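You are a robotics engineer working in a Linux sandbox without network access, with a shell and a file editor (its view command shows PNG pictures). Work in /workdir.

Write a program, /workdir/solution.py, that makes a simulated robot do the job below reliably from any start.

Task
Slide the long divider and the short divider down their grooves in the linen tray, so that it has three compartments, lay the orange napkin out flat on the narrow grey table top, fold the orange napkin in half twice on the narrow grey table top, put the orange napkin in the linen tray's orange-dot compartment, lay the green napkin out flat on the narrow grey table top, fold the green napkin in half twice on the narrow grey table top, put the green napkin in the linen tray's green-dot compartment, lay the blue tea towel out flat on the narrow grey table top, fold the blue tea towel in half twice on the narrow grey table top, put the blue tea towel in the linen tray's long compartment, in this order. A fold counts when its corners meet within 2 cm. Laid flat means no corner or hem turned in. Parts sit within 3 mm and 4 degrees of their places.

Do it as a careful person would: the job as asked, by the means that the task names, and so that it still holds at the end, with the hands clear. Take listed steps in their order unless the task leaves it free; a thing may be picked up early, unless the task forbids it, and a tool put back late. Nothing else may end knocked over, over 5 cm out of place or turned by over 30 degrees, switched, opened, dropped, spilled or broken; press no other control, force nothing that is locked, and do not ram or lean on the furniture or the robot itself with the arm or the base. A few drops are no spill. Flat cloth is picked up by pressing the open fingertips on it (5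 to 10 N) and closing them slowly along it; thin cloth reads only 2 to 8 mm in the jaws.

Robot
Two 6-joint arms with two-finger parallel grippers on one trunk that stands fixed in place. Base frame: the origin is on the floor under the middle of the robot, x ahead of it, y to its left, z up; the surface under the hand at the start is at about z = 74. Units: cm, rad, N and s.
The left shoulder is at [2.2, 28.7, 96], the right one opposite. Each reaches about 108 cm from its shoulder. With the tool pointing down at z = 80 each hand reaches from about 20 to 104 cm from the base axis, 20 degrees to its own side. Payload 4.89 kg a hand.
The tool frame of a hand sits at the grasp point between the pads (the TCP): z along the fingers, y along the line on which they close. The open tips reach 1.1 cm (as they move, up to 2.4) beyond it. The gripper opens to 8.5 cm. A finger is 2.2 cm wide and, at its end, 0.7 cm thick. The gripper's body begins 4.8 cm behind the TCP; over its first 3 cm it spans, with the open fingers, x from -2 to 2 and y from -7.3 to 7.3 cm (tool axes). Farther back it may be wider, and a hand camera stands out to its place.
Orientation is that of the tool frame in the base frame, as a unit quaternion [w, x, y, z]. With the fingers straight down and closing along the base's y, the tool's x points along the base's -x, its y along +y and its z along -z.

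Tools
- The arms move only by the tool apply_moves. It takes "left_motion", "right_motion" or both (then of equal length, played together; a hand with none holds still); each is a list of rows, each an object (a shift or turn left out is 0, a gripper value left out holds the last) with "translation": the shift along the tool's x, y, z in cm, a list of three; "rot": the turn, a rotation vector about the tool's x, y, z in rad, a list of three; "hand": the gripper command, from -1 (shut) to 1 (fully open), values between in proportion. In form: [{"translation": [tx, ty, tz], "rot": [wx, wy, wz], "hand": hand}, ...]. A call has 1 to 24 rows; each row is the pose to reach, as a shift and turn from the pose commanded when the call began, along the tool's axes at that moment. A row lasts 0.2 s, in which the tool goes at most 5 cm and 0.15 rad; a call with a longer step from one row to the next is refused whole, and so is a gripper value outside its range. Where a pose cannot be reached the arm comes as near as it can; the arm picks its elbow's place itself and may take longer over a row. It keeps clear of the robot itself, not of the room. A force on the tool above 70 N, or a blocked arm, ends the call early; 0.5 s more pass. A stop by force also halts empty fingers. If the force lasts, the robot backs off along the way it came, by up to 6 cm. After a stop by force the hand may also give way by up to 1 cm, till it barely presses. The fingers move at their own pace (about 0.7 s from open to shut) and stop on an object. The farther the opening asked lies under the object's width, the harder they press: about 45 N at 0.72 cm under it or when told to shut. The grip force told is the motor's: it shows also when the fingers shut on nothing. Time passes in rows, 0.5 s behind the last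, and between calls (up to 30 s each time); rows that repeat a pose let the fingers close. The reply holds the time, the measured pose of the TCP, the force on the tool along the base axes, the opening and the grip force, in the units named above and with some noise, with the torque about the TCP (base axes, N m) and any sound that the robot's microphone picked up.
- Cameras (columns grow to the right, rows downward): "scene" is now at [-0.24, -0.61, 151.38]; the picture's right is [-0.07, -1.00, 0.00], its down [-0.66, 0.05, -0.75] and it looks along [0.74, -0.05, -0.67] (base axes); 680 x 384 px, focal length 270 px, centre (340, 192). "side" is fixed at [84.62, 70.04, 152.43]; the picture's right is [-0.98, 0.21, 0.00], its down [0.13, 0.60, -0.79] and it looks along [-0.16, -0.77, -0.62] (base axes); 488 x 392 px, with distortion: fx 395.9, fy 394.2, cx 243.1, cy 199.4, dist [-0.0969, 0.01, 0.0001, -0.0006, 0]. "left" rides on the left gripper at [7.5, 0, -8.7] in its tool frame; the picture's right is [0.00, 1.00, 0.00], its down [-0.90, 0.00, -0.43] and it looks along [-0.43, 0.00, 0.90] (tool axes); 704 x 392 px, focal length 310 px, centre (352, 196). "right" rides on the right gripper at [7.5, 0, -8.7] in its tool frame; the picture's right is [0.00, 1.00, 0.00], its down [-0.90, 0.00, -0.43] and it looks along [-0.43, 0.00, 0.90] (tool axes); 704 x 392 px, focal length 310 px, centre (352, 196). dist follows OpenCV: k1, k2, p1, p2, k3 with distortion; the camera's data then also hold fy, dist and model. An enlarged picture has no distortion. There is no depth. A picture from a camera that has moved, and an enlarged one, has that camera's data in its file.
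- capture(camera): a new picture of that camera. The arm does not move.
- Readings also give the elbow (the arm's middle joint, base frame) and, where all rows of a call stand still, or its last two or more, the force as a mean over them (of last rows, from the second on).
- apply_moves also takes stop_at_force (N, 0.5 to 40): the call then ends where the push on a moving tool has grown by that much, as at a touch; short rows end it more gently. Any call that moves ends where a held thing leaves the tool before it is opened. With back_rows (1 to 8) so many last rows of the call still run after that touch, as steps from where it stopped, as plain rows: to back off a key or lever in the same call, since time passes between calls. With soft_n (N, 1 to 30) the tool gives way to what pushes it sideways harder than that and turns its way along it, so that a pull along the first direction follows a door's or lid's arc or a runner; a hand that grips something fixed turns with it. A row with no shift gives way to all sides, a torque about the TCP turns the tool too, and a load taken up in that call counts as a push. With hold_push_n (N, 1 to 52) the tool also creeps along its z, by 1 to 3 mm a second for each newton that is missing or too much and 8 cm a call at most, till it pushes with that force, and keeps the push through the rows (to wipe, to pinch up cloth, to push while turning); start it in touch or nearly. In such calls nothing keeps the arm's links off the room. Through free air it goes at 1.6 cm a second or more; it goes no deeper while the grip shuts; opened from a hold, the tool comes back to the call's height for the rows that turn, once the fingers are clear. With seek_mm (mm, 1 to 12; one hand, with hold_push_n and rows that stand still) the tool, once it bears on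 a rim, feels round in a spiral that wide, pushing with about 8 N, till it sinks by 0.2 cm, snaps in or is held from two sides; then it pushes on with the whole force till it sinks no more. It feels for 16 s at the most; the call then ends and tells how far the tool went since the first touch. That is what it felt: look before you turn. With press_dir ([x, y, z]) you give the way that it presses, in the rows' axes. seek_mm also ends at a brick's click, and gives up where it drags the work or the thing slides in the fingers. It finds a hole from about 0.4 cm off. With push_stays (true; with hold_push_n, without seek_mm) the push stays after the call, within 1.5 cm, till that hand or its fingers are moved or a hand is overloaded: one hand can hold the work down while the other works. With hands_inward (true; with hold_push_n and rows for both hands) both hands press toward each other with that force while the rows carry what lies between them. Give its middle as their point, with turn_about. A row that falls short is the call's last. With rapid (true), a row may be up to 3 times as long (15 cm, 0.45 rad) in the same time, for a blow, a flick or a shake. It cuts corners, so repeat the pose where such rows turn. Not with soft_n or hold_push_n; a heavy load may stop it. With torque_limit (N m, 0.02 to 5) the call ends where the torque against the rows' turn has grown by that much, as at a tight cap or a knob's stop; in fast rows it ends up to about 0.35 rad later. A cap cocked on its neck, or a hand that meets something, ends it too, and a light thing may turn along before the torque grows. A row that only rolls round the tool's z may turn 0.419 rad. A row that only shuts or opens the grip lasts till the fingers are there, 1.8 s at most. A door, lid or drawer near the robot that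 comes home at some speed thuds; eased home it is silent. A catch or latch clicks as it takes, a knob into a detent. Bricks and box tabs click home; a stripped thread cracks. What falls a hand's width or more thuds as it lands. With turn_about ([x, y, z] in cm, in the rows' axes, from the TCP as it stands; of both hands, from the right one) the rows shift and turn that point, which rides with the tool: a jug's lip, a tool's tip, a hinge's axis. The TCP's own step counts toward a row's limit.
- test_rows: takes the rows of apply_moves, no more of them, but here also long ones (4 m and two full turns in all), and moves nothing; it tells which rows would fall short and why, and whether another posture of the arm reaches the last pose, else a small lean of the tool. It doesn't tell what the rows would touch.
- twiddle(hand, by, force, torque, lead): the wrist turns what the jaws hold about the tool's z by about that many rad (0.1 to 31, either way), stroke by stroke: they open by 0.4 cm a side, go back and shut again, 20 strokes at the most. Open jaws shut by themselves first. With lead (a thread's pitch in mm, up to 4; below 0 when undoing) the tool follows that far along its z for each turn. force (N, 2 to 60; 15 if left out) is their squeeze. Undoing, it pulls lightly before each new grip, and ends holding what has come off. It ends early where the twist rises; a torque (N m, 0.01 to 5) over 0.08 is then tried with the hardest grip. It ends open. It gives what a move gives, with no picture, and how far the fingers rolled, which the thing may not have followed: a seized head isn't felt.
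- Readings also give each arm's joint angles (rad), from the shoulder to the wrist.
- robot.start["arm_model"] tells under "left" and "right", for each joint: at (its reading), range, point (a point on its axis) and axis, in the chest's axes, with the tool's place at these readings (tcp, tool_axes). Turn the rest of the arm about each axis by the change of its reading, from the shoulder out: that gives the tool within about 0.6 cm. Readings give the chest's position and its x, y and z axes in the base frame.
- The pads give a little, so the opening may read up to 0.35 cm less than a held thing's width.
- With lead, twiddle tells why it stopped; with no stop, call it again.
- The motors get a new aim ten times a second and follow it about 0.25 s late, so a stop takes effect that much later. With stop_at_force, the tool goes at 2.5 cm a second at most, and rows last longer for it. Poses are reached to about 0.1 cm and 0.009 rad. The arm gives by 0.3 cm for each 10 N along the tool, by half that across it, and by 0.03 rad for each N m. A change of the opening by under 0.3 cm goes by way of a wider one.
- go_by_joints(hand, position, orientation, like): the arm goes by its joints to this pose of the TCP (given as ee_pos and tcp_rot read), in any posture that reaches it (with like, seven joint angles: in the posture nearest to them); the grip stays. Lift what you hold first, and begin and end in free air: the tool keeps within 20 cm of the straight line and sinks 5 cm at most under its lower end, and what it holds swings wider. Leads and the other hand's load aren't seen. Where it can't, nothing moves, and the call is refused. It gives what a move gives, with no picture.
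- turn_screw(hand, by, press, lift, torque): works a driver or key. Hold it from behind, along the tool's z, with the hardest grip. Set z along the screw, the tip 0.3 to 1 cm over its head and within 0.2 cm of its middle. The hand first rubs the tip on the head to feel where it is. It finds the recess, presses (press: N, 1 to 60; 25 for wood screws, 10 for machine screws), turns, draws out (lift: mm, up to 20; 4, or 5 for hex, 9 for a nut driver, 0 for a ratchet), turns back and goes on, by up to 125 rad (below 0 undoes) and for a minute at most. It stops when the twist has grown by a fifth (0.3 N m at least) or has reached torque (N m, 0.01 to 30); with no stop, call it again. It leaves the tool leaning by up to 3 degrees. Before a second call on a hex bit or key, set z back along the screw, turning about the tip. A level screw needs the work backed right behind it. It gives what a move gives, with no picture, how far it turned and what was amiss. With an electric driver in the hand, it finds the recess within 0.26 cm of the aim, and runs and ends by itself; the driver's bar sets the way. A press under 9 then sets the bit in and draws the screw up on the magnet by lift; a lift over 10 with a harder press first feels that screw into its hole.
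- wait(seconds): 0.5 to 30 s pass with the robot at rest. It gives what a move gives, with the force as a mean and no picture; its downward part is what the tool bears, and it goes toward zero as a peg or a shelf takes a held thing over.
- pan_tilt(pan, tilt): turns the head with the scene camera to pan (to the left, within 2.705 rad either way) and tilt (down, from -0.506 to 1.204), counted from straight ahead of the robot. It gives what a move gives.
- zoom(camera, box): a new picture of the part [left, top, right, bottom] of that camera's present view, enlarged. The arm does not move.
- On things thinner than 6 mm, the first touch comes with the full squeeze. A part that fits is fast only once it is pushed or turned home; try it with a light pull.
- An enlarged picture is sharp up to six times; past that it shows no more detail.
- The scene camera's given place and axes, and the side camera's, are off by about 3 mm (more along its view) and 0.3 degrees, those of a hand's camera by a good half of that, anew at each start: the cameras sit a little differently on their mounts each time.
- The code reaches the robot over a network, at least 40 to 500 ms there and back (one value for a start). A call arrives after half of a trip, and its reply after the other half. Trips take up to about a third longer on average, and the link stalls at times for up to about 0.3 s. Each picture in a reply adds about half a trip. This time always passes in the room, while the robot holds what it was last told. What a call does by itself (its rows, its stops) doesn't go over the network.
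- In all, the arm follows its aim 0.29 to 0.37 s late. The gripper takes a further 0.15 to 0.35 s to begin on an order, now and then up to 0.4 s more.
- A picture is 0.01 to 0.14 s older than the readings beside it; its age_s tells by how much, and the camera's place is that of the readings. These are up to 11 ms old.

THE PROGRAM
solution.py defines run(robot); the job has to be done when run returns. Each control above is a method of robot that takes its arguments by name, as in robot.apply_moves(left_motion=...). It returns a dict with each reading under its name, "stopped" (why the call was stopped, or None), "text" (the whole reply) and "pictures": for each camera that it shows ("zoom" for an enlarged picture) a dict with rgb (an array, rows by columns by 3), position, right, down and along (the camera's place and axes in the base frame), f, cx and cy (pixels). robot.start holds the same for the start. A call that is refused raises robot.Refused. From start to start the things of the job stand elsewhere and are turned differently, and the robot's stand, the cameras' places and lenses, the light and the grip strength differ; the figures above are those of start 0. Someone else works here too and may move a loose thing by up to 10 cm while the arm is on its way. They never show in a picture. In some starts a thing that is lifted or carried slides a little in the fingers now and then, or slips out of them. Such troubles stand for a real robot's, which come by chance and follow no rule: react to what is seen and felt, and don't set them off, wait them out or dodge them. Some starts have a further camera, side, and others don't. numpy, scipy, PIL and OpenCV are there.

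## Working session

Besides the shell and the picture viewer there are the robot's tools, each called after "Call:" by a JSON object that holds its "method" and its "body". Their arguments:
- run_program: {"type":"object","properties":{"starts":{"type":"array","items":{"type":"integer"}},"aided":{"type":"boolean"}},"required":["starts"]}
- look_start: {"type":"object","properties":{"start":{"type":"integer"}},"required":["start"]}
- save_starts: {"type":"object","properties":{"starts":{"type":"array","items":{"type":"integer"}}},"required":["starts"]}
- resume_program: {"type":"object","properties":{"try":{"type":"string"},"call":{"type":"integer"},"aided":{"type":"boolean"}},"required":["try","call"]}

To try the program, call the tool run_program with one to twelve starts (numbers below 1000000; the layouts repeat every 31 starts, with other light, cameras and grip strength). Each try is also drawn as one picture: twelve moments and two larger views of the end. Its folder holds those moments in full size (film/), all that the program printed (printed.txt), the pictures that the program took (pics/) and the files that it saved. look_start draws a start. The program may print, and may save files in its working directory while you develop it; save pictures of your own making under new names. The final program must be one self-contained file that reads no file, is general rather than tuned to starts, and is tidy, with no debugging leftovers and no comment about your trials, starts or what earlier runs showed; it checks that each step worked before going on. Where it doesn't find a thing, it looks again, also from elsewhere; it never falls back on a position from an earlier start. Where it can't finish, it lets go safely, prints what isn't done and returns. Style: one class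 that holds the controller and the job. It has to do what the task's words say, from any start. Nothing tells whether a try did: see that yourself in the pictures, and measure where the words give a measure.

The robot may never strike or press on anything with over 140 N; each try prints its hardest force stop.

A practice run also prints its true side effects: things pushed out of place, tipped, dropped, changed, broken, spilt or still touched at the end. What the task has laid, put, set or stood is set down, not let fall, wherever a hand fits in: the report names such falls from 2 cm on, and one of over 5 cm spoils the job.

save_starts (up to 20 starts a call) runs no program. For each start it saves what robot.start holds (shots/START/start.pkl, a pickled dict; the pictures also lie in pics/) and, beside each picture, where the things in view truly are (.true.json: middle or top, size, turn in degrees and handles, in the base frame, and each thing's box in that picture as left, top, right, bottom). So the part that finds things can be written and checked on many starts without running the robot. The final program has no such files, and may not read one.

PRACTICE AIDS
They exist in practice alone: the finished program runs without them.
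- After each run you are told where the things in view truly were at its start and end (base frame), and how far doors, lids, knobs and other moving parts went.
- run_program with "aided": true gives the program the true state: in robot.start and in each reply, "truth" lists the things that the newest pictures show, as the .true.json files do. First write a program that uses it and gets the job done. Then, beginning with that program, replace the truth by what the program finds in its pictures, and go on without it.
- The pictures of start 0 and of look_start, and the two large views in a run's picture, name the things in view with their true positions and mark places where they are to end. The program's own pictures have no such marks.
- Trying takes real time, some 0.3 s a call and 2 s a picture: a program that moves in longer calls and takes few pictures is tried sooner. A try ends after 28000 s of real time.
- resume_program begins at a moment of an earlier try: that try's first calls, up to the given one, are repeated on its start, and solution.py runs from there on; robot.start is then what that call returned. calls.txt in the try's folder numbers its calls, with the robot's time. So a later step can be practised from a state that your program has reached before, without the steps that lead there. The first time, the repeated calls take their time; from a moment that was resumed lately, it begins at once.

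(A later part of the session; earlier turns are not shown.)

Call:
{"method": "run_program", "body": {"starts": [82,83,84,85,86,87,88,89,90,91,92,99]}}

```text
start 82: the program ran to its end; ended at 501 s after 250 calls; force stops 0; side effects: short divider on the floor; picture: runs/036_start82/film.png
truly, at the start (base frame, cm): linen tray middle [81.7, -56.9, 76.5], turned 89.0 degrees; long divider middle [65.7, -17.9, 76.9], turned -6.0 degrees; short divider middle [69.4, -18.3, 76.9], turned -6.0 degrees; orange napkin middle [86.1, -21.6, 75.9]; narrow grey table top top [83.3, -27.0, 74.0], turned -90.0 degrees; linen tray's orange-dot compartment top [72.6, -66.3, 74.6], turned 89.0 degrees; green napkin middle [74.5, 22.8, 75.8]; linen tray's green-dot compartment top [90.5, -66.5, 74.6], turned 89.0 degrees; blue tea towel middle [88.2, 5.3, 76.0]; linen tray's long compartment top [81.8, -47.9, 74.6], turned 89.0 degrees; divider stand middle [67.7, -18.1, 74.8], turned -6.0 degrees; door middle [5.0, -97.2, 99.9], turned to 0.0 degrees (shut 0.0, open 100.0)
truly, at the end (base frame, cm): linen tray middle [81.7, -56.9, 76.5], turned 89.0 degrees; long divider middle [81.6, -57.6, 77.0], turned 89.0 degrees; short divider middle [52.1, -15.6, 0.3], turned 43.0 degrees; orange napkin middle [92.7, -22.3, 76.0]; narrow grey table top top [83.3, -27.0, 74.0], turned -90.0 degrees; linen tray's orange-dot compartment top [72.6, -66.3, 74.6], turned 89.0 degrees; green napkin middle [74.5, 22.8, 75.8]; linen tray's green-dot compartment top [90.5, -66.5, 74.6], turned 89.0 degrees; blue tea towel middle [88.2, 5.3, 76.0]; linen tray's long compartment top [81.8, -47.9, 74.6], turned 89.0 degrees; divider stand middle [67.7, -18.1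, 74.8], turned -5.0 degrees
truly, parts that move: door turns from 0 (shut) to 100 (open) degrees: 0 at the start, 0 to 0 on the way, 0 at the end
Setback: stopped in row 1 (right hand): the held thing left the tool; the commanded pose is now the measured one
Setback: the short divider cannot be made out
Setback: the short divider cannot be made out
Setback: the short divider cannot be made out
Setback: the short divider cannot be made out
Setback: the short divider cannot be made out
Setback: the short divider cannot be made out
Setback: the short divider cannot be made out
Not done: slide the short divider down its grooves
Not done: lay out, fold and stow the orange napkin
Not done: lay out, fold and stow the green napkin
Not done: lay out, fold and stow the blue tea towel

start 83: the program ran to its end; ended at 3147 s after 1325 calls; force stops 0; side effects: none; picture: runs/036_start83/film.png
truly, at the start (base frame, cm): linen tray middle [83.2, -60.3, 76.5], turned 7.0 degrees; long divider middle [67.3, -16.1, 76.9], turned -6.0 degrees; short divider middle [70.9, -16.5, 76.9], turned -6.0 degrees; orange napkin middle [86.1, -17.5, 75.7]; narrow grey table top top [83.3, -27.0, 74.0], turned -90.0 degrees; linen tray's orange-dot compartment top [72.8, -52.5, 74.6], turned 7.0 degrees; green napkin middle [74.5, 22.8, 75.8]; linen tray's green-dot compartment top [74.8, -70.3, 74.6], turned 7.0 degrees; blue tea towel middle [88.2, 5.3, 76.0]; linen tray's long compartment top [92.2, -59.3, 74.6], turned 7.0 degrees; divider stand middle [69.2, -16.4, 74.8], turned -6.0 degrees
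truly, at the end (base frame, cm): linen tray middle [83.2, -60.3, 76.5], turned 7.0 degrees; long divider middle [82.4, -60.4, 77.0], turned 7.0 degrees; short divider middle [73.8, -61.3, 77.0], turned -83.0 degrees; orange napkin middle [72.7, -52.9, 74.9]; narrow grey table top top [83.3, -27.0, 74.0], turned -90.0 degrees; linen tray's orange-dot compartment top [72.8, -52.5, 74.6], turned 7.0 degrees; green napkin middle [74.8, -70.2, 74.9]; linen tray's green-dot compartment top [74.8, -70.3, 74.6], turned 7.0 degrees; blue tea towel middle [91.7, -56.5, 75.1]; linen tray's long compartment top [92.2, -59.3, 74.6], turned 7.0 degrees; divider stand middle [68.9, -16.2, 74.8], turned -7.0 degrees
Setback: the blue tea towel is not in both hands
Setback: the blue tea towel does not come flat

start 84: the program ran to its end; ended at 1735 s after 843 calls; force stops 0; side effects: none; picture: runs/036_start84/film.png
truly, at the start (base frame, cm): linen tray middle [82.8, -65.2, 76.5], turned -91.0 degrees; long divider middle [64.6, -21.6, 76.9], turned -4.0 degrees; short divider middle [68.3, -21.9, 76.9], turned -4.0 degrees; orange napkin middle [85.2, -28.3, 76.0]; narrow grey table top top [83.3, -32.0, 74.0], turned -90.0 degrees; linen tray's orange-dot compartment top [91.9, -55.9, 74.6], turned -91.0 degrees; green napkin middle [74.5, 17.8, 75.8]; linen tray's green-dot compartment top [74.0, -55.7, 74.6], turned -91.0 degrees; blue tea towel middle [88.2, 0.3, 76.0]; linen tray's long compartment top [82.7, -74.3, 74.6], turned -91.0 degrees; divider stand middle [66.6, -21.8, 74.8], turned -4.0 degrees
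truly, at the end (base frame, cm): linen tray middle [82.8, -65.2, 76.5], turned -91.0 degrees; long divider middle [82.9, -64.5, 77.0], turned -91.0 degrees; short divider middle [83.0, -55.7, 77.0], turned 180.0 degrees; orange napkin middle [91.7, -55.9, 74.9]; narrow grey table top top [83.3, -32.0, 74.0], turned -90.0 degrees; linen tray's orange-dot compartment top [91.9, -55.9, 74.6], turned -91.0 degrees; green napkin middle [73.9, -55.9, 75.0]; linen tray's green-dot compartment top [74.0, -55.7, 74.6], turned -91.0 degrees; blue tea towel middle [79.8, -74.4, 75.1]; linen tray's long compartment top [82.7, -74.3, 74.6], turned -91.0 degrees; divider stand middle [66.2, -22.0, 74.8], turned -3.0 degrees
Setback: the green napkin is not in both hands
Setback: the green napkin does not come to the table's edge

start 85: the program ran to its end; ended at 1681 s after 791 calls; force stops 0; side effects: none; picture: runs/036_start85/film.png
truly, at the start (base frame, cm): linen tray middle [82.8, -58.3, 76.5], turned 172.0 degrees; long divider middle [67.4, -11.1, 76.9], turned 1.0 degrees; short divider middle [71.1, -11.0, 76.9], turned 1.0 degrees; orange napkin middle [86.5, -19.5, 75.9]; narrow grey table top top [83.3, -27.0, 74.0], turned -90.0 degrees; linen tray's orange-dot compartment top [90.9, -68.4, 74.6], turned 172.0 degrees; green napkin middle [74.5, 22.8, 75.8]; linen tray's green-dot compartment top [93.3, -50.6, 74.6], turned 172.0 degrees; blue tea towel middle [88.2, 5.3, 76.0]; linen tray's long compartment top [73.8, -57.0, 74.6], turned 172.0 degrees; divider stand middle [69.4, -11.1, 74.8], turned 1.0 degrees
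truly, at the end (base frame, cm): linen tray middle [82.8, -58.3, 76.5], turned 172.0 degrees; long divider middle [83.5, -58.3, 77.0], turned 172.0 degrees; short divider middle [92.2, -59.5, 77.0], turned -98.0 degrees; orange napkin middle [90.7, -68.7, 75.0]; narrow grey table top top [83.3, -27.0, 74.0], turned -90.0 degrees; linen tray's orange-dot compartment top [90.9, -68.4, 74.6], turned 172.0 degrees; green napkin middle [93.1, -50.7, 75.0]; linen tray's green-dot compartment top [93.3, -50.6, 74.6], turned 172.0 degrees; blue tea towel middle [74.3, -53.7, 75.0]; linen tray's long compartment top [73.8, -57.0, 74.6], turned 172.0 degrees; divider stand middle [69.3, -11.6, 74.8], turned 2.0 degrees
Setback: the orange napkin is not in both hands
Setback: stopped in row 2 (right hand): the held thing left the tool; the commanded pose is now the measured one

start 86: the program ran to its end; ended at 1346 s after 657 calls; force stops 0; side effects: none; picture: runs/036_start86/film.png
truly, at the start (base frame, cm): linen tray middle [80.9, -72.8, 76.5], turned -90.0 degrees; long divider middle [64.1, -32.9, 76.9], turned 0.0 degrees; short divider middle [67.8, -33.0, 76.9], turned 0.0 degrees; orange napkin middle [86.5, -28.1, 76.0]; narrow grey table top top [83.3, -37.0, 74.0], turned -90.0 degrees; linen tray's orange-dot compartment top [89.7, -63.3, 74.6], turned -90.0 degrees; green napkin middle [74.5, 12.8, 75.8]; linen tray's green-dot compartment top [71.8, -63.5, 74.6], turned -90.0 degrees; blue tea towel middle [88.2, -4.7, 76.0]; linen tray's long compartment top [80.9, -81.9, 74.6], turned -90.0 degrees; divider stand middle [66.1, -33.0, 74.8], turned 0.0 degrees
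truly, at the end (base frame, cm): linen tray middle [80.9, -72.9, 76.5], turned -90.0 degrees; long divider middle [80.7, -72.3, 77.0], turned -90.0 degrees; short divider middle [80.7, -63.5, 77.0], turned 0.0 degrees; orange napkin middle [89.6, -63.8, 74.9]; narrow grey table top top [83.3, -37.0, 74.0], turned -90.0 degrees; linen tray's orange-dot compartment top [89.7, -63.4, 74.6], turned -90.0 degrees; green napkin middle [72.0, -63.6, 74.9]; linen tray's green-dot compartment top [71.8, -63.6, 74.6], turned -90.0 degrees; blue tea towel middle [77.6, -82.2, 75.0]; linen tray's long compartment top [80.9, -82.0, 74.6], turned -90.0 degrees; divider stand middle [66.0, -32.4, 74.8], turned -3.0 degrees
Setback: the green napkin is not in both hands

start 87: the program ran to its end; ended at 1909 s after 840 calls; force stops 0; side effects: none; picture: runs/036_start87/film.png
truly, at the start (base frame, cm): linen tray middle [84.0, -57.9, 76.5], turned -85.0 degrees; long divider middle [65.8, -17.1, 76.9], turned -3.0 degrees; short divider middle [69.5, -17.3, 76.9], turned -3.0 degrees; orange napkin middle [85.2, -20.0, 75.9]; narrow grey table top top [83.3, -27.0, 74.0], turned -90.0 degrees; linen tray's orange-dot compartment top [92.1, -47.7, 74.6], turned -85.0 degrees; green napkin middle [74.5, 22.8, 75.8]; linen tray's green-dot compartment top [74.3, -49.3, 74.6], turned -85.0 degrees; blue tea towel middle [88.2, 5.3, 76.0]; linen tray's long compartment top [84.8, -66.9, 74.6], turned -85.0 degrees; divider stand middle [67.8, -17.2, 74.8], turned -3.0 degrees; door middle [5.0, -97.2, 99.9], turned to 0.0 degrees (shut 0.0, open 100.0)
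truly, at the end (base frame, cm): linen tray middle [84.0, -57.9, 76.5], turned -85.0 degrees; long divider middle [83.9, -57.2, 77.0], turned -85.0 degrees; short divider middle [83.2, -48.6, 77.0], turned -175.0 degrees; orange napkin middle [91.8, -48.1, 75.0]; narrow grey table top top [83.3, -27.0, 74.0], turned -90.0 degrees; linen tray's orange-dot compartment top [92.1, -47.7, 74.6], turned -85.0 degrees; green napkin middle [74.2, -49.1, 75.0]; linen tray's green-dot compartment top [74.3, -49.3, 74.6], turned -85.0 degrees; blue tea towel middle [82.0, -67.0, 75.0]; linen tray's long compartment top [84.8, -66.9, 74.6], turned -85.0 degrees; divider stand middle [67.4, -17.6, 74.8], turned -2.0 degrees
truly, parts that move: door turns from 0 (shut) to 100 (open) degrees: 0 at the start, 0 to 0 on the way, 0 at the end
Setback: the green napkin is not in both hands
Setback: the blue tea towel is not in the fingers

start 88: the program ran to its end; ended at 1931 s after 838 calls; force stops 0; side effects: none; picture: runs/036_start88/film.png
truly, at the start (base frame, cm): linen tray middle [83.2, -59.5, 76.5], turned -88.0 degrees; long divider middle [70.7, -9.2, 76.9], turned -1.0 degrees; short divider middle [74.4, -9.3, 76.9], turned -1.0 degrees; orange napkin middle [85.4, -25.7, 75.8]; narrow grey table top top [83.3, -27.0, 74.0], turned -90.0 degrees; linen tray's orange-dot compartment top [91.8, -49.7, 74.6], turned -88.0 degrees; green napkin middle [74.5, 22.8, 75.8]; linen tray's green-dot compartment top [73.9, -50.4, 74.6], turned -88.0 degrees; blue tea towel middle [88.2, 5.3, 76.0]; linen tray's long compartment top [83.5, -68.6, 74.6], turned -88.0 degrees; divider stand middle [72.7, -9.3, 74.8], turned -1.0 degrees
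truly, at the end (base frame, cm): linen tray middle [83.2, -59.5, 76.5], turned -88.0 degrees; long divider middle [83.1, -58.8, 77.0], turned -88.0 degrees; short divider middle [82.8, -50.1, 77.0], turned -178.0 degrees; orange napkin middle [91.2, -49.9, 74.9]; narrow grey table top top [83.3, -27.0, 74.0], turned -90.0 degrees; linen tray's orange-dot compartment top [91.8, -49.7, 74.6], turned -88.0 degrees; green napkin middle [73.9, -50.1, 74.9]; linen tray's green-dot compartment top [73.9, -50.4, 74.6], turned -88.0 degrees; blue tea towel middle [80.2, -68.9, 75.0]; linen tray's long compartment top [83.5, -68.6, 74.6], turned -88.0 degrees
Setback: the long divider does not enter its grooves
Setback: the short divider does not enter its grooves
Setback: stopped in row 2 (right hand): the held thing left the tool; the commanded pose is now the measured one

start 89: the program ran to its end; ended at 1420 s after 702 calls; force stops 0; side effects: none; picture: runs/036_start89/film.png
truly, at the start (base frame, cm): linen tray middle [85.8, -59.2, 76.5], turned -91.0 degrees; long divider middle [66.8, -18.2, 76.9], turned 11.0 degrees; short divider middle [70.4, -17.5, 76.9], turned 11.0 degrees; orange napkin middle [82.9, -29.0, 76.1]; narrow grey table top top [83.3, -27.0, 74.0], turned -90.0 degrees; linen tray's orange-dot compartment top [95.0, -50.0, 74.6], turned -91.0 degrees; green napkin middle [74.5, 22.8, 75.8]; linen tray's green-dot compartment top [77.1, -49.5, 74.6], turned -91.0 degrees; blue tea towel middle [88.2, 5.3, 76.0]; linen tray's long compartment top [85.6, -68.3, 74.6], turned -91.0 degrees; divider stand middle [68.7, -17.8, 74.8], turned 11.0 degrees
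truly, at the end (base frame, cm): linen tray middle [85.8, -59.2, 76.5], turned -91.0 degrees; long divider middle [85.8, -58.6, 77.0], turned -91.0 degrees; short divider middle [86.0, -49.9, 77.0], turned -2.0 degrees; orange napkin middle [94.9, -50.3, 74.9]; narrow grey table top top [83.3, -27.0, 74.0], turned -90.0 degrees; linen tray's orange-dot compartment top [95.0, -50.0, 74.6], turned -91.0 degrees; green napkin middle [76.5, -49.5, 74.9]; linen tray's green-dot compartment top [77.1, -49.5, 74.6], turned -91.0 degrees; blue tea towel middle [82.7, -68.0, 75.0]; linen tray's long compartment top [85.6, -68.3, 74.6], turned -91.0 degrees; divider stand middle [68.8, -17.8, 74.8], turned -168.0 degrees
Setback: the orange napkin is not in both hands

start 90: the program ran to its end; ended at 1506 s after 746 calls; force stops 0; side effects: none; picture: runs/036_start90/film.png
truly, at the start (base frame, cm): linen tray middle [82.6, -56.3, 76.5], turned -83.0 degrees; long divider middle [66.7, -9.5, 76.9], turned 5.0 degrees; short divider middle [70.3, -9.2, 76.9], turned 5.0 degrees; orange napkin middle [85.4, -21.6, 75.9]; narrow grey table top top [83.3, -27.0, 74.0], turned -90.0 degrees; linen tray's orange-dot compartment top [90.2, -45.8, 74.6], turned -83.0 degrees; green napkin middle [74.5, 22.8, 75.8]; linen tray's green-dot compartment top [72.5, -48.1, 74.6], turned -83.0 degrees; blue tea towel middle [88.2, 5.3, 76.0]; linen tray's long compartment top [83.7, -65.3, 74.6], turned -83.0 degrees; divider stand middle [68.6, -9.4, 74.8], turned 5.0 degrees
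truly, at the end (base frame, cm): linen tray middle [82.6, -56.3, 76.5], turned -83.0 degrees; long divider middle [82.6, -55.5, 77.0], turned -83.0 degrees; short divider middle [81.5, -46.9, 77.0], turned -172.0 degrees; orange napkin middle [89.8, -46.3, 74.9]; narrow grey table top top [83.3, -27.0, 74.0], turned -90.0 degrees; linen tray's orange-dot compartment top [90.2, -45.8, 74.6], turned -83.0 degrees; green napkin middle [72.2, -47.5, 75.0]; linen tray's green-dot compartment top [72.5, -48.1, 74.6], turned -83.0 degrees; blue tea towel middle [80.9, -65.6, 75.0]; linen tray's long compartment top [83.8, -65.3, 74.6], turned -83.0 degrees; divider stand middle [68.5, -9.8, 74.8], turned 5.0 degrees
Setback: the green napkin is not in both hands
Setback: the blue tea towel is not in both hands

start 91: the program ran to its end; ended at 1399 s after 639 calls; force stops 0; side effects: none; picture: runs/036_start91/film.png
truly, at the start (base frame, cm): linen tray middle [83.0, -63.5, 76.5], turned -93.0 degrees; long divider middle [64.2, -22.7, 76.9], turned -4.0 degrees; short divider middle [67.8, -23.0, 76.9], turned -4.0 degrees; orange napkin middle [84.0, -23.6, 76.0]; narrow grey table top top [83.3, -32.0, 74.0], turned -90.0 degrees; linen tray's orange-dot compartment top [92.4, -54.5, 74.6], turned -93.0 degrees; green napkin middle [74.5, 17.8, 75.8]; linen tray's green-dot compartment top [74.5, -53.7, 74.6], turned -93.0 degrees; blue tea towel middle [88.2, 0.3, 76.0]; linen tray's long compartment top [82.6, -72.6, 74.6], turned -93.0 degrees; divider stand middle [66.2, -22.9, 74.8], turned -4.0 degrees
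truly, at the end (base frame, cm): linen tray middle [83.0, -63.5, 76.5], turned -93.0 degrees; long divider middle [83.1, -62.8, 77.0], turned -93.0 degrees; short divider middle [83.5, -54.0, 77.0], turned 178.0 degrees; orange napkin middle [92.2, -54.4, 75.0]; narrow grey table top top [83.3, -32.0, 74.0], turned -90.0 degrees; linen tray's orange-dot compartment top [92.4, -54.5, 74.6], turned -93.0 degrees; green napkin middle [74.3, -53.7, 74.9]; linen tray's green-dot compartment top [74.5, -53.7, 74.6], turned -93.0 degrees; blue tea towel middle [80.0, -72.4, 75.1]; linen tray's long compartment top [82.6, -72.6, 74.6], turned -93.0 degrees; divider stand middle [65.9, -23.3, 74.8], turned -3.0 degrees
Setback: the green napkin is not in both hands

start 92: the program ran to its end; ended at 1537 s after 662 calls; force stops 0; side effects: none; picture: runs/036_start92/film.png
truly, at the start (base frame, cm): linen tray middle [82.9, -55.8, 76.5], turned -87.0 degrees; long divider middle [66.5, -8.2, 76.9], turned -1.0 degrees; short divider middle [70.2, -8.2, 76.9], turned -1.0 degrees; orange napkin middle [87.3, -16.2, 76.1]; narrow grey table top top [83.3, -27.0, 74.0], turned -90.0 degrees; linen tray's orange-dot compartment top [91.4, -45.9, 74.6], turned -87.0 degrees; green napkin middle [74.5, 22.8, 75.8]; linen tray's green-dot compartment top [73.5, -46.8, 74.6], turned -87.0 degrees; blue tea towel middle [88.2, 5.3, 76.0]; linen tray's long compartment top [83.4, -64.8, 74.6], turned -87.0 degrees; divider stand middle [68.5, -8.2, 74.8], turned -1.0 degrees; door middle [5.0, -97.2, 99.9], turned to 0.0 degrees (shut 0.0, open 100.0)
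truly, at the end (base frame, cm): linen tray middle [82.9, -56.0, 76.5], turned -87.0 degrees; long divider middle [82.9, -55.4, 77.0], turned -87.0 degrees; short divider middle [82.4, -46.5, 77.0], turned -177.0 degrees; orange napkin middle [91.3, -46.3, 75.0]; narrow grey table top top [83.3, -27.0, 74.0], turned -90.0 degrees; linen tray's orange-dot compartment top [91.4, -46.1, 74.6], turned -87.0 degrees; green napkin middle [73.2, -46.6, 75.0]; linen tray's green-dot compartment top [73.5, -47.0, 74.6], turned -87.0 degrees; blue tea towel middle [80.5, -65.1, 75.0]; linen tray's long compartment top [83.4, -65.1, 74.6], turned -87.0 degrees; divider stand middle [67.6, -8.5, 74.8], turned 4.0 degrees
truly, parts that move: door turns from 0 (shut) to 100 (open) degrees: 0 at the start, 0 to 0 on the way, 0 at the end
Setback: the green napkin is not in both hands

start 99: the program ran to its end; ended at 1578 s after 725 calls; force stops 0; side effects: none; picture: runs/036_start99/film.png
truly, at the start (base frame, cm): linen tray middle [84.8, -63.9, 76.5], turned -99.0 degrees; long divider middle [70.0, -11.7, 76.9], turned 8.0 degrees; short divider middle [73.6, -11.2, 76.9], turned 8.0 degrees; orange napkin middle [83.1, -22.5, 75.9]; narrow grey table top top [83.3, -32.0, 74.0], turned -90.0 degrees; linen tray's orange-dot compartment top [95.2, -56.0, 74.6], turned -99.0 degrees; green napkin middle [74.5, 17.8, 75.8]; linen tray's green-dot compartment top [77.5, -53.1, 74.6], turned -99.0 degrees; blue tea towel middle [88.2, 0.3, 76.0]; linen tray's long compartment top [83.3, -72.8, 74.6], turned -99.0 degrees; divider stand middle [71.9, -11.4, 74.8], turned 8.0 degrees
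truly, at the end (base frame, cm): linen tray middle [84.8, -63.9, 76.5], turned -99.0 degrees; long divider middle [85.0, -63.1, 77.0], turned -99.0 degrees; short divider middle [86.4, -54.5, 77.0], turned 171.0 degrees; orange napkin middle [95.0, -56.4, 75.0]; narrow grey table top top [83.3, -32.0, 74.0], turned -90.0 degrees; linen tray's orange-dot compartment top [95.2, -56.0, 74.6], turned -99.0 degrees; green napkin middle [77.7, -53.1, 74.9]; linen tray's green-dot compartment top [77.5, -53.1, 74.6], turned -99.0 degrees; blue tea towel middle [80.6, -72.5, 75.2]; linen tray's long compartment top [83.3, -72.8, 74.6], turned -99.0 degrees; divider stand middle [71.7, -12.5, 74.8], turned 7.0 degrees
Setback: stopped in row 7 (right hand): the held thing left the tool; the commanded pose is now the measured one
```

```bash
cd /workdir && cp solution.py old/solution036.py && ls runs/036_start82 && grep -n "" runs/036_start82/calls.txt | sed -n 60,150p | cut -c1-200
```

```text
calls.txt
film
film.png
pics
printed.txt
solution.py
60:60 87.1 s apply_moves
61:61 88.1 s apply_moves
62:62 89.1 s apply_moves
63:63 90.1 s apply_moves
64:64 91.1 s apply_moves
65:65 92.1 s apply_moves
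66:66 93.5 s apply_moves
67:67 94.5 s apply_moves
68:68 95.5 s apply_moves
69:69 96.4 s apply_moves
70:70 97.4 s apply_moves
71:71 98.4 s apply_moves
72:72 99.5 s apply_moves
73:73 100.7 s apply_moves
74:74 101.7 s apply_moves
75:75 102.7 s apply_moves
76:76 103.7 s apply_moves
77:77 104.7 s apply_moves
78:78 105.7 s apply_moves
79:79 106.7 s apply_moves
80:80 107.7 s apply_moves
81:81 108.7 s apply_moves
82:82 109.7 s apply_moves
83:83 112.1 s apply_moves
84:84 113.8 s apply_moves
85:85 115.2 s apply_moves
86:86 118.8 s apply_moves
87:87 121.3 s apply_moves
88:88 123.5 s apply_moves
89:89 126.1 s apply_moves
90:90 128.3 s apply_moves
91:91 128.5 s capture
92:92 132.1 s apply_moves
93:93 132.3 s capture
94:94 132.6 s capture
95:95 136.0 s apply_moves
96:96 140.7 s apply_moves
97:97 140.9 s capture
98:98 145.1 s apply_moves
99:99 147.5 s apply_moves
100:100 149.0 s apply_moves
101:101 150.2 s apply_moves
102:102 151.4 s apply_moves
103:103 152.3 s apply_moves
104:104 153.9 s apply_moves
105:105 155.0 s apply_moves
106:106 159.3 s apply_moves
107:107 159.5 s capture
108:108 159.9 s capture
109:109 163.5 s apply_moves
110:110 173.2 s apply_moves
111:111 173.4 s capture
112:112 178.4 s apply_moves
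113:113 178.6 s capture
114:114 181.8 s apply_moves
115:115 182.0 s capture
116:116 186.6 s apply_moves
117:117 189.0 s apply_moves
118:118 192.9 s apply_moves
119:119 193.2 s capture
120:120 193.6 s capture
121:121 197.2 s apply_moves
122:122 206.5 s apply_moves
123:123 206.7 s capture
124:124 210.4 s apply_moves
125:125 210.6 s capture
126:126 214.3 s apply_moves
127:127 218.1 s apply_moves
128:128 223.9 s apply_moves
129:129 225.1 s wait
130:130 226.3 s wait
131:131 228.6 s apply_moves
132:132 234.4 s apply_moves
133:133 235.6 s wait
134:134 237.2 s apply_moves
135:135 238.6 s apply_moves
136:136 242.2 s apply_moves
137:137 244.2 s apply_moves
138:138 248.3 s apply_moves
139:139 248.6 s capture
140:140 248.9 s capture
141:141 252.5 s apply_moves
142:142 260.4 s apply_moves
143:143 260.6 s capture
144:144 264.3 s apply_moves
145:145 264.5 s capture
146:146 266.9 s apply_moves
147:147 267.1 s capture
148:148 272.3 s apply_moves
149:149 272.5 s capture
150:150 275.9 s apply_moves
```

View /workdir/runs/036_start82/film.png

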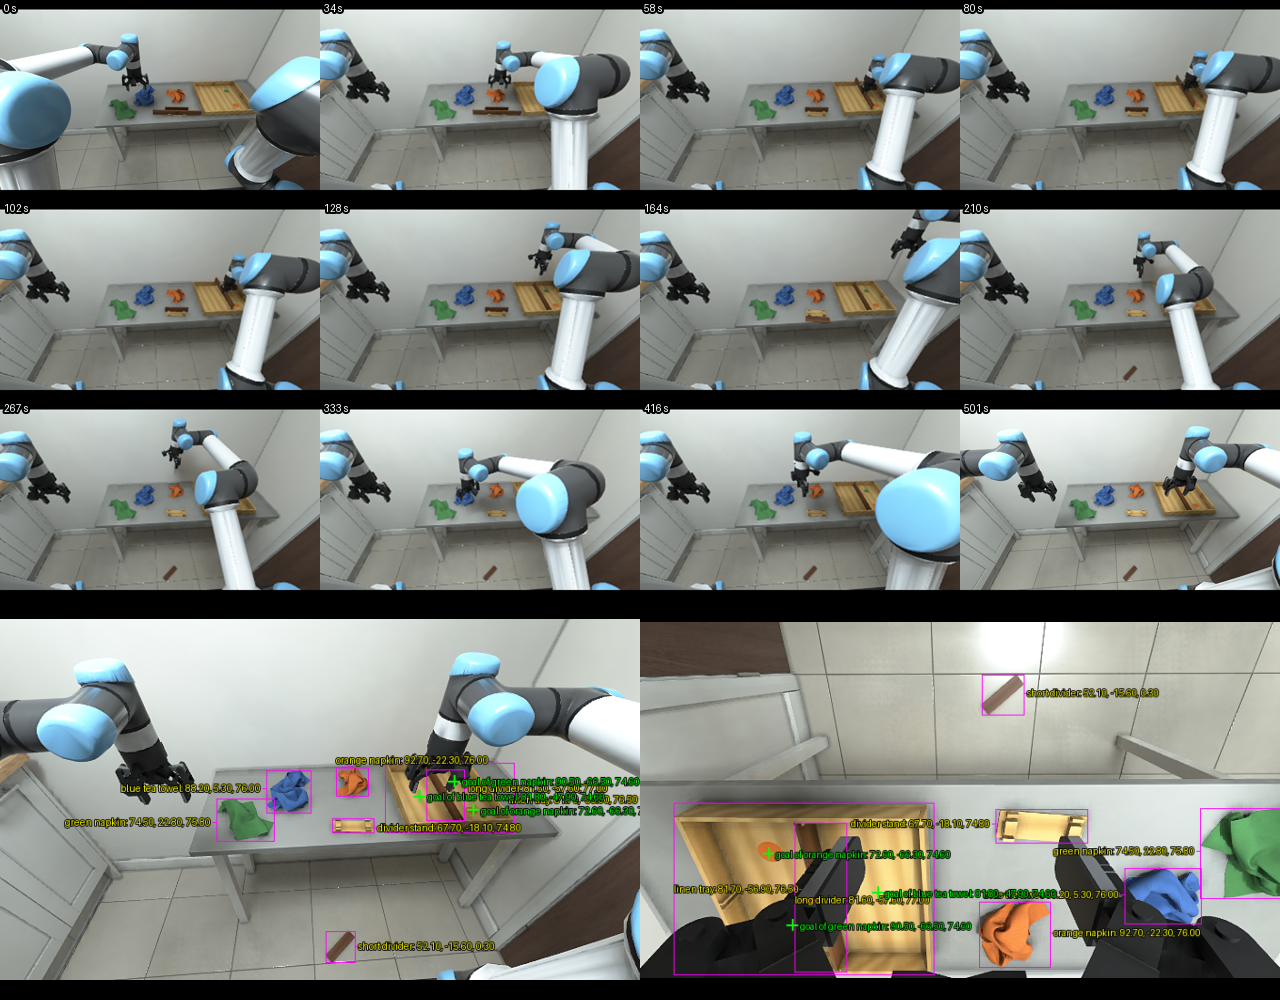

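```bash
cd /workdir && cat src/c_rigid.py
```

```text
    # ------------------------------------------------------------ the tray

    def open_table(self):
        """The cells of the map that lie outside the tray."""
        return beyond(self.tray, TRAY_SIZE, MAP) > 0.8

    def floor_at(self, point):
        return TRAY_FLOOR_Z if beyond(self.tray, TRAY_SIZE, point) < 0 else TABLE_Z

    def locate_tray(self, views, tolerance):
        """Updates the tray's place, if it is off by more than this. Returns whether the tray is seen."""
        if self.tray is not None:
            place, _, fitting = fit_box(views, "wood", self.tray, TRAY_SIZE, TABLE_Z, TRAY_RIM_Z, (0.8, 0.3))
            if fitting > 0.6:
                if norm((place - self.tray) * [1, 1, 18]) > tolerance:
                    self.tray = place
                return True
        place, score = match_rectangle(colour_map(views, "wood", TRAY_RIM_Z), TRAY_SIZE, 0.7, 0.06)
        if score < 0.55:
            return False
        options = [place + [0, 0, k * np.pi / 2] for k in range(4)]
        if self.tray is None:
            place = max(options, key=lambda option: sum(
                view.share(colour, at_height(placed(option, dot + rectangle(1.5, 1.5)), TRAY_FLOOR_Z))
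                for view, (colour, dot) in product(views, DOTS.items())))
        else:
            place = min(options, key=lambda option: abs(wrap(option[2] - self.tray[2])))
        self.tray = fit_box(views, "wood", place, TRAY_SIZE, TABLE_Z, TRAY_RIM_Z, (1.5, 0.6, 0.3))[0]
        return True

    def measure_tray(self):
        """Fits the tray in views from several sides, which also calibrates the right camera."""
        self.tray = None
        views = self.survey()
        self.table_left = 4 + max(Shape(views, cloth.colour, self.open_table()).outline[:, 1].max() for cloth in CLOTHS)
        self.stand_home = self.stand_on_table(views, 0.42)
        self.step_aside("left")
        outward = arm_bearing("right", self.tray)
        views = views[1:] + [self.look_at("right", self.tray, 40, outward + turn, 0.36) for turn in (-1.4, 1.4)]
        views.append(self.look_at("right", self.tray, 29, handy_yaw("right", self.tray, self.tray[2], np.pi / 2), 0.1))
        mount = self.mount["right"].copy()
        self.tray, _, fitting = fit_box(views, "wood", self.tray, TRAY_SIZE, TABLE_Z, TRAY_RIM_Z, (1.5, 0.6, 0.3),
                                        mount=mount)
        if fitting < 0.7:
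            raise Trouble("the views of the tray disagree")
        self.mount["right"] = mount

    def check_tray(self, near, tolerance, colour=None):
        """Sees whether the tray has moved, looking past what the right hand holds (a cloth of this
        colour): from a pose near it, and in case of doubt from higher up."""
        def look_from(goal):
            self.move(speed=20, right=[goal])
            view = self.look("right")
            if colour:
                held = ndimage.binary_opening(view.mask(colour), iterations=3)
                view.clear &= ~ndimage.binary_dilation(held, iterations=5)
            return view

        known, outward = self.tray, arm_bearing("right", self.tray)
        if self.locate_tray([look_from(near)], tolerance) and self.tray is known:
            return
        self.tray = known
        views = [look_from(self.viewpoint("right", known, 43, outward + turn, 0.42)) for turn in (-0.9, 0.9)]
        if not self.locate_tray(views, tolerance):
            raise Trouble("the tray is not in sight")

    # ------------------------------------------------------------ carrying long things

    @staticmethod
    def carrying_yaws(start, goal, period):
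        """The right hand's yaws for taking a long thing across its width at one place and setting
        it down at another. The thing looks the same when turned by `period`."""
        options = []
        for half_turns in (-1, 0, 1):
            first = handy_yaw("right", start, start[2] + np.pi / 2, np.pi) + half_turns * np.pi
            second = handy_yaw("right", goal, first + goal[2] - start[2], period)
            rolls = abs(first - arm_bearing("right", start)), abs(second - arm_bearing("right", goal))
            options.append((max(rolls), first, second))
        return min(options)[1:]

    @staticmethod
    def placing_pose(grasp, place, period):
        """The pose of the right hand that has a divider standing at a place in the tray. The grasp is
        the hand's pose in the divider's frame, with the height counted from its lower edge."""
        yaw = handy_yaw("right", place, place[2] + grasp[3], period)
        place = np.append(place[:2], yaw - grasp[3])
        return pose(placed(place, grasp[:2]), TRAY_FLOOR_Z + grasp[2], yaw, placed([0, 0, place[2]], grasp[4:]))

    def set_down(self, goal, force):
        """Sets down what the right hand holds, pressing it with this force, and lets go."""
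        self.rise(goal[2] + 9, "right")
        self.move(right=[shifted(goal, dz=9), shifted(goal, dz=3)])
        self.feel("right", shifted(goal, dz=-1), force)
        self.set_gap(self.gap("right") + 1.8, "right")
        self.rise(88, "right")

    def carry(self, place, width, hold, goal, lowest=TABLE_Z):
        """Grips a low thing across its width, `hold` cm from its middle and with the tips no lower
        than given, and sets it down at a goal."""
        first, second = self.carrying_yaws(place, goal, np.pi)
        goal = np.append(goal[:2], place[2] + second - first)
        take, put = (pose(placed(end, (0, hold)), max(self.floor_at(end), z) + 0.1 - tip_rise(width), yaw)
                     for end, yaw, z in ((place, first, lowest), (goal, second, TABLE_Z)))
        self.travel(min(width + 2.6, OPEN), right=shifted(take, dz=5))
        self.feel("right", take, 6)
        self.grip("right")
        if not 0.3 < self.gap("right") < width + 1:
            raise Trouble("the fingers did not close on the thing's sides")
        self.set_down(put, 3)

    def touching_cloth(self, place, size, views):
        """The shape of a cloth that touches a thing and has room to be moved back, or None."""
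        for cloth in CLOTHS:
            with suppress(NotInSight):
                shape = Shape(views, cloth.colour, self.open_table())
                if beyond(place, size, shape.outline).min() < 1.2 and shape.centre[0] < 90:
                    return shape
        return None

    def move_back(self, hand, heap):
        x, y = heap.centre
        self.move_heap(hand, heap, (min(x + 11, 96, farthest_x(hand, y, 102)), y))

    # ------------------------------------------------------------ the dividers

    def seat(self, divider):
        return compose(self.tray, divider.seat)

    def hide_seated(self, views, dividers):
        for view, divider in product(views, dividers):
            view.hide_box(self.seat(divider), np.add(divider.size, 0.8), TRAY_FLOOR_Z, DIVIDER_TOP_Z + 0.2)

    def wall_distance(self, seated, points, stand=None):
        """How far points are from the tray's walls, from these seated dividers and from the stand."""
        boxes = [(self.seat(divider), divider.size) for divider in seated] + [(stand, STAND_SIZE)] * (stand is not None)
        return np.min([abs(beyond(self.tray, TRAY_SIZE, points) + 0.4)] + [beyond(*box, points) for box in boxes], 0)

    def spot_divider(self, divider, seated, views):
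        """The rough place of a loose divider, and whether it seems to stand upright."""
        self.hide_seated(views, seated)
        free, found = self.wall_distance(seated, MAP) > 0.9, []
        for upright, region in product((True, False), (free & self.open_table(), free)):
            size, z = (divider.size, DIVIDER_TOP_Z) if upright else ((DIVIDER_HEIGHT, divider.size[1]), TABLE_Z + 1)
            place, score = match_rectangle(colour_map(views, "brown", z, 0) * region, size, 0.9, 0.025)
            if score > 0.6:
                return place, upright
            found.append((score, place, upright))
        score, place, upright = max(found, key=lambda option: option[0])
        if score < 0.3:
            raise NotInSight(f"the {divider.name} is not in sight")
        return place, upright

    def find_divider(self, divider, place):
        """Looks closely at a loose divider. If it stands upright, returns its exact place and the view."""
        for turn, slant in ((0, 0), (np.pi / 2, 0.3)):
            view = self.look_at("right", place, 29, handy_yaw("right", place, place[2] + turn, np.pi), slant)
            exact = measure_upright(view, divider, place)
            if exact is not None:
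                return exact, view
        return None

    def recover(self, divider, seated, place, views):
        """Takes a fallen divider one step on: away from a wall, down on to the tray's floor, or
        from there on to its edge."""
        close = [self.look_at("right", place, 38, arm_bearing("right", place) + turn, 0.4) for turn in (-1.3, 1.3, 0)]
        self.hide_seated(close, seated)
        middle, axes, share = fit_plate(close, place, divider.size[1])
        if share < 0.5:
            raise NotInSight(f"the {divider.name} cannot be made out")
        place = np.append(middle[:2], bearing(axes[:, 1]) - np.pi / 2)
        width = norm(axes[:2, [0, 2]].T) @ (divider.size[0], DIVIDER_HEIGHT)
        jaws = np.linspace((-1, 0), (1, 0), 13) * (width / 2 + 2)
        stand = self.stand_on_table(views, 0.42)
        if stand is not None and middle[2] > TABLE_Z + 1.3 and beyond(stand, STAND_SIZE, middle) < 1:
            stand = None                                # the divider lies on top of it
        holds = [hold for hold in np.array([0.07, -0.07, 0.2, -0.2, 0.33, -0.33]) * divider.size[1]
                 if self.wall_distance(seated, placed(place, jaws + (0, hold)), stand).min() > 1.4]
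        spine = placed(place, np.linspace((0, -0.42), (0, 0.42), 30) * divider.size[1])
        if not holds:
            away = max((compose(place, (x, 0, 0)) for x in (-4, 4)),
                       key=lambda end: self.wall_distance(seated, end, stand))
            self.slide({"right": (0, 0)}, [place, away], max(middle[2], TRAY_FLOOR_Z) + 3.4 - width / 2)
        elif (abs(axes[2, 0]) > 0.96 and abs(holds[0]) < 0.1 * divider.size[1]
              and beyond(self.tray, TRAY_SIZE, middle) < 0 and self.wall_distance(seated, spine).min() > 0.6):
            self.stand_up(divider, place, holds[0], views)
        else:
            self.carry(place, width, holds[0], compose(self.tray, divider.rest), middle[2] + holds[0] * axes[2, 1] - 1)

    def stand_up(self, divider, place, hold, views):
        """Lays a flat divider on the table's front edge, takes it there by its rim and stands it in the tray."""
        front = np.array([TABLE_FRONT + 0.7, 0, 0])
        front[1] = clearest_offset(views, COLOURS, front + [1.5, 0, 0], (6, divider.size[1] + 4), range(-24, 16, 3))
        self.carry(place, DIVIDER_HEIGHT, hold, front)
        self.grip_edge({"right": front[1] + abs(hold)}, 3.0, 0)
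        self.move(speed=12, right=[hem_pose("right", (GRIP_X + run, front[1] + abs(hold)), TABLE_Z + z, pitch, toe=0)
                                   for run, z, pitch in ((0, 5, 0.9), (3, 12, 0))])
        grasp = pose((0, abs(hold)), front[0] + DIVIDER_HEIGHT / 2 - GRIP_X, np.pi / 2)
        self.set_down(self.placing_pose(grasp, compose(self.tray, divider.rest), np.pi), 8)

    def unhook(self, place, heap):
        """Lifts a cloth off the end of an upright divider, which the other hand holds down."""
        hand = "right" if heap.centre[1] > place[1] else "left"
        yaw = handy_yaw(hand, place, place[2], np.pi)
        inward = -SIDE[hand] * heading(yaw + np.pi / 2)
        touch = pose(place[:2] - 4 * inward, DIVIDER_TOP_Z, yaw, 0.35 * inward)
        self.step_aside(OTHER[hand])
        self.travel(0, **{hand: shifted(touch, dz=3)})
        self.feel(hand, shifted(touch, dz=-1), 10)
        self.move_back(OTHER[hand], heap)

    def take_divider(self, divider, place, view):
        """Grips an upright divider and lifts it. Returns the grasp."""
        offsets = (2.4, -2.4, 4, -4, 6, -6) if divider.ribbed else (0, 2, -2, 4, -4, 5.5, -5.5)
        hold = (0, clearest_offset([view], [cloth.colour for cloth in CLOTHS], place, (4, 4), offsets))
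        yaw = self.carrying_yaws(place, self.seat(divider), divider.period)[0]
        take = pose(placed(place, hold), DIVIDER_TOP_Z - DIVIDER_GRIP, yaw)
        self.move(right=[(shifted(take, dz=8), 2.4), shifted(take, dz=DIVIDER_GRIP + 0.6)])
        if self.feel("right", take, 6):
            raise Trouble(f"the fingers met the {divider.name}")
        self.grip("right")
        if not 0.3 < self.gap("right") < 1.3:
            raise Trouble(f"the {divider.name} is not in the fingers")
        held, along = self.where("right"), heading(place[2] + np.pi / 2)
        self.move(right=[shifted(held, dz=2)], speed=8)
        self.rise(held[2] + 10, "right")
        return pose((0, (held[:2] - place[:2]) @ along), held[2] - STAND_FLOOR_Z, yaw - place[2], (0, held[4:] @ along))

    def settle(self, goal, lever):
        """Brings the right hand down toward a pose, correcting the errors that show at the end of a lever."""
        self.move(right=[shifted(goal, dz=4), shifted(goal, dz=2.2)])
        for rest in (1.6, 1.0, 0.4):
            error = (self.where("right") - goal) * [1, 1, 0, 1, 1, 1]
            if norm(error[:2]) + lever * abs(error[3]) < 0.08:
                break
            self.play({"right": ([shifted(goal + 0.2 * error, dz=rest + 0.3)], [None])})
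            self.lower_by("right", 0.3)

    def probe_grooves(self, aim, across):
        """Lowers a held divider a little way into its grooves, in small steps. Returns None, or
        where it sticks: its height over the rim, and the torques about its pitch and the vertical."""
        rim = aim[2] + TRAY_RIM_Z - TRAY_FLOOR_Z
        free = np.array(self.readings["right_moment"])
        for height in np.arange(0.6, -1.1, -0.18):
            stopped = self.lower_by("right", self.where("right")[2] - rim - height, stop_at_force=6)
            if stopped and "right" not in self.holding():
                raise Trouble(stopped)
            torque = self.readings["right_moment"] - free
            if stopped or abs(torque[:2] @ across) > 0.13 or self.force("right")[2] > 3.5:
                return height, torque[:2] @ across, torque[2]
        return None

    def enter_grooves(self, divider, aim):
        """Feels a held divider's ends into their grooves. Returns whether they went in."""
        length, along, across = divider.size[1], heading(aim[3]), heading(aim[3] + np.pi / 2)
        hold = (aim[:2] - placed(self.tray, divider.seat[:2])) @ along
        searches = {end: [(-0.16, 0), (-0.14, 0), (0.2, 0.25), (0, -0.5)] for end in (1, -1)}
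        for _ in range(5):
            self.settle(shifted(aim, dz=TRAY_RIM_Z - TRAY_FLOOR_Z + 0.8), length / 2)
            stuck = self.probe_grooves(aim, across)
            if stuck is None:
                return True
            height, pitching, turning = stuck
            end = 1 if pitching < 0 else -1
            if height > 0.5 or not searches[end]:
                break
            if abs(turning) > 0.55 * abs(pitching):
                forward, sideways = 0, 0.13 * end * np.sign(turning)
            else:
                forward, sideways = searches[end].pop(0)
            aim = shifted(aim, *end * forward * along + sideways * (0.5 + end * hold / length) * across)
            aim[3] += end * sideways / length
        return False

    def insert_divider(self, divider, grasp):
        """Slides a held divider down its grooves, or else stands it in the tray for a new grip."""
        self.check_tray(self.viewpoint("right", self.tray, 43, arm_bearing("right", self.tray), 0.42), 0.2)
        aim = self.placing_pose(grasp, self.seat(divider), divider.period)
        if not self.enter_grooves(divider, aim):
            self.set_down(self.placing_pose(grasp, compose(self.tray, divider.rest), divider.period), 8)
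            raise Trouble(f"the {divider.name} does not enter its grooves")
        self.lower_by("right", self.where("right")[2] - aim[2] - 0.6, 1.8, soft_n=1, stop_at_force=12)
        self.lower_by("right", self.where("right")[2] - aim[2] + 0.5, stop_at_force=10)
        self.set_gap(2.4, "right")

    def shows_in_seat(self, divider, view, above):
        """For each end of a divider's seat, the share of a line so far above its top that is brown."""
        lines = [np.linspace([0, 0.3], [0, 0.45], 9) * divider.size[1] * end for end in (1, -1)]
        return [view.share("brown", at_height(placed(self.seat(divider), line),
                                              TRAY_FLOOR_Z + DIVIDER_HEIGHT + above)) for line in lines]

    def press_home(self, divider):
        """Presses a divider down at both ends. Returns whether it is felt and seen to sit in its seat."""
        seat, top = self.seat(divider), TRAY_FLOOR_Z + DIVIDER_HEIGHT
        yaw, heights = handy_yaw("right", seat, seat[2], np.pi), []
        for end in (1, -1):
            touch = pose(placed(seat, (0, end * 0.27 * divider.size[1])), top, yaw)
            self.travel(0, right=shifted(touch, dz=3))
            self.feel("right", shifted(touch, dz=-1), 12)
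            heights.append(self.where("right")[2] - top)
        view = self.look_at("right", seat, 36, yaw, 0.45)
        return (-0.7 < min(heights) and max(heights) < 0.25 and min(self.shows_in_seat(divider, view, -0.1)) > 0.7
                and max(self.shows_in_seat(divider, view, 1.2)) < 0.3)

    def fit_divider(self, divider):
        """Finds a divider, stands it up if it has fallen, and seats it in the tray."""
        seated = DIVIDERS[:DIVIDERS.index(divider)]
        for _ in range(6):
            views = self.survey()
            self.step_aside("left")
            if min(self.shows_in_seat(divider, views[1], -0.3)) > 0.6 and self.press_home(divider):
                return
            place, upright = self.spot_divider(divider, seated, views)
            found = upright and self.find_divider(divider, place)
            heap = self.touching_cloth(place, divider.size, views)
            if found and heap and abs(heap.centre[1] - place[1]) > 7:
                self.unhook(found[0], heap)
            elif found:
                self.insert_divider(divider, self.take_divider(divider, *found))
                if self.press_home(divider):
                    return
            elif heap:
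                self.move_back("right", heap)
            else:
                self.recover(divider, seated, place, views)
        raise Trouble(f"the {divider.name} does not sit in its grooves")

    # ------------------------------------------------------------ the stand

    def stand_on_table(self, views, least=0.55):
        """The place of the dividers' stand if at least so much of it shows on the open table, else None."""
        region = ((beyond(self.tray, TRAY_SIZE, MAP) > 2) & (MAP[..., 0] < TABLE_BACK - 2)
                  & (MAP[..., 1] > self.tray[1]) & (MAP[..., 1] < self.table_left))
        place, score = match_rectangle(colour_map(views, "wood", TABLE_Z + 0.9, 0) * region, STAND_SIZE, 0.4, 0.04)
        return place if score > least else None

    def stand_in_tray(self):
        """The place of the stand in the long compartment, where only its edges set it off from the wood."""
        middle = compose(self.tray, TOWEL.compartment)
        view = self.look_at("right", middle, 32, handy_yaw("right", middle, middle[2], np.pi), 0.2)
        edges = (colour_map([view], "edge", TRAY_FLOOR_Z + 1.2, 0) > 0.6) & (beyond(middle, TOWEL.room, MAP) < -2.5)
        return match_rectangle(edges.astype(np.float32), STAND_SIZE, 0.4, 0.04)[0]

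    def move_stand(self, place, goal):
        """Carries the stand from about this place on the table, or from the tray if it is None."""
        self.step_aside("left")
        if place is None:
            self.carry(self.stand_in_tray(), STAND_SIZE[0], 4.6, goal)
            return
        view = self.look_at("right", place, 30, 0, 0.25)
        place = self.stand_on_table([view])
        if place is None:
            raise NotInSight("the stand is not in sight")
        hold = clearest_offset([view], [cloth.colour for cloth in CLOTHS], place, (10, 4), (4.6, -4.6, 0))
        self.carry(place, STAND_SIZE[0], hold, goal)

    def return_stand(self):
        """Puts the stand back where it stood."""
        for _ in range(5):
            place = self.stand_on_table(self.survey())
            if place is not None and norm(place[:2] - self.stand_home[:2]) < 2.5 \
                    and abs(wrap(place[2] - self.stand_home[2], np.pi)) < 0.2:
                return
            with self.forgiving():
                self.move_stand(place, self.stand_home)
        raise Trouble("the stand is not back in its place")
```

```bash
cd /workdir && cat dev/pics.py | head -40; ls runs/036_start82/pics | grep png | head -40; python3 dev/pics.py 036_start82 138 195 right,left,scene; cat runs/036_start82/printed.txt
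```

```text
import sys; sys.path.insert(0,'/workdir/dev'); from plain import *
R=Run(sys.argv[1]); t0,t1=float(sys.argv[2]),float(sys.argv[3]); cams=sys.argv[4].split(',') if len(sys.argv)>4 else ['right']
ims=[]
for n,c in R.pics:
    if t0<=R.time[n]<=t1 and c in cams:
        im=cv2.resize(cv2.imread(R.path(n,c)),(422,235),interpolation=cv2.INTER_AREA); cv2.putText(im,f'{n} {R.time[n]:.0f}s',(2,14),0,0.5,(0,0,255),1); ims.append(im)
print(len(ims)); grid(ims[:28],4)
000_left.png
000_right.png
000_scene.png
000_side.png
002_left.png
003_right.png
007_right.png
010_right.png
012_right.png
015_left.png
016_right.png
020_right.png
029_right.png
111_right.png
113_left.png
114_right.png
118_right.png
130_left.png
131_right.png
136_right.png
138_right.png
140_right.png
145_left.png
146_right.png
150_right.png
153_right.png
169_left.png
170_right.png
174_right.png
176_right.png
179_right.png
181_right.png
183_right.png
188_left.png
189_right.png
192_right.png
195_right.png
197_right.png
199_right.png
201_right.png
8
Setback: stopped in row 1 (right hand): the held thing left the tool; the commanded pose is now the measured one
Setback: the short divider cannot be made out
Setback: the short divider cannot be made out
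Setback: the short divider cannot be made out
Setback: the short divider cannot be made out
Setback: the short divider cannot be made out
Setback: the short divider cannot be made out
Setback: the short divider cannot be made out
Not done: slide the short divider down its grooves
Not done: lay out, fold and stow the orange napkin
Not done: lay out, fold and stow the green napkin
Not done: lay out, fold and stow the blue tea towel
```

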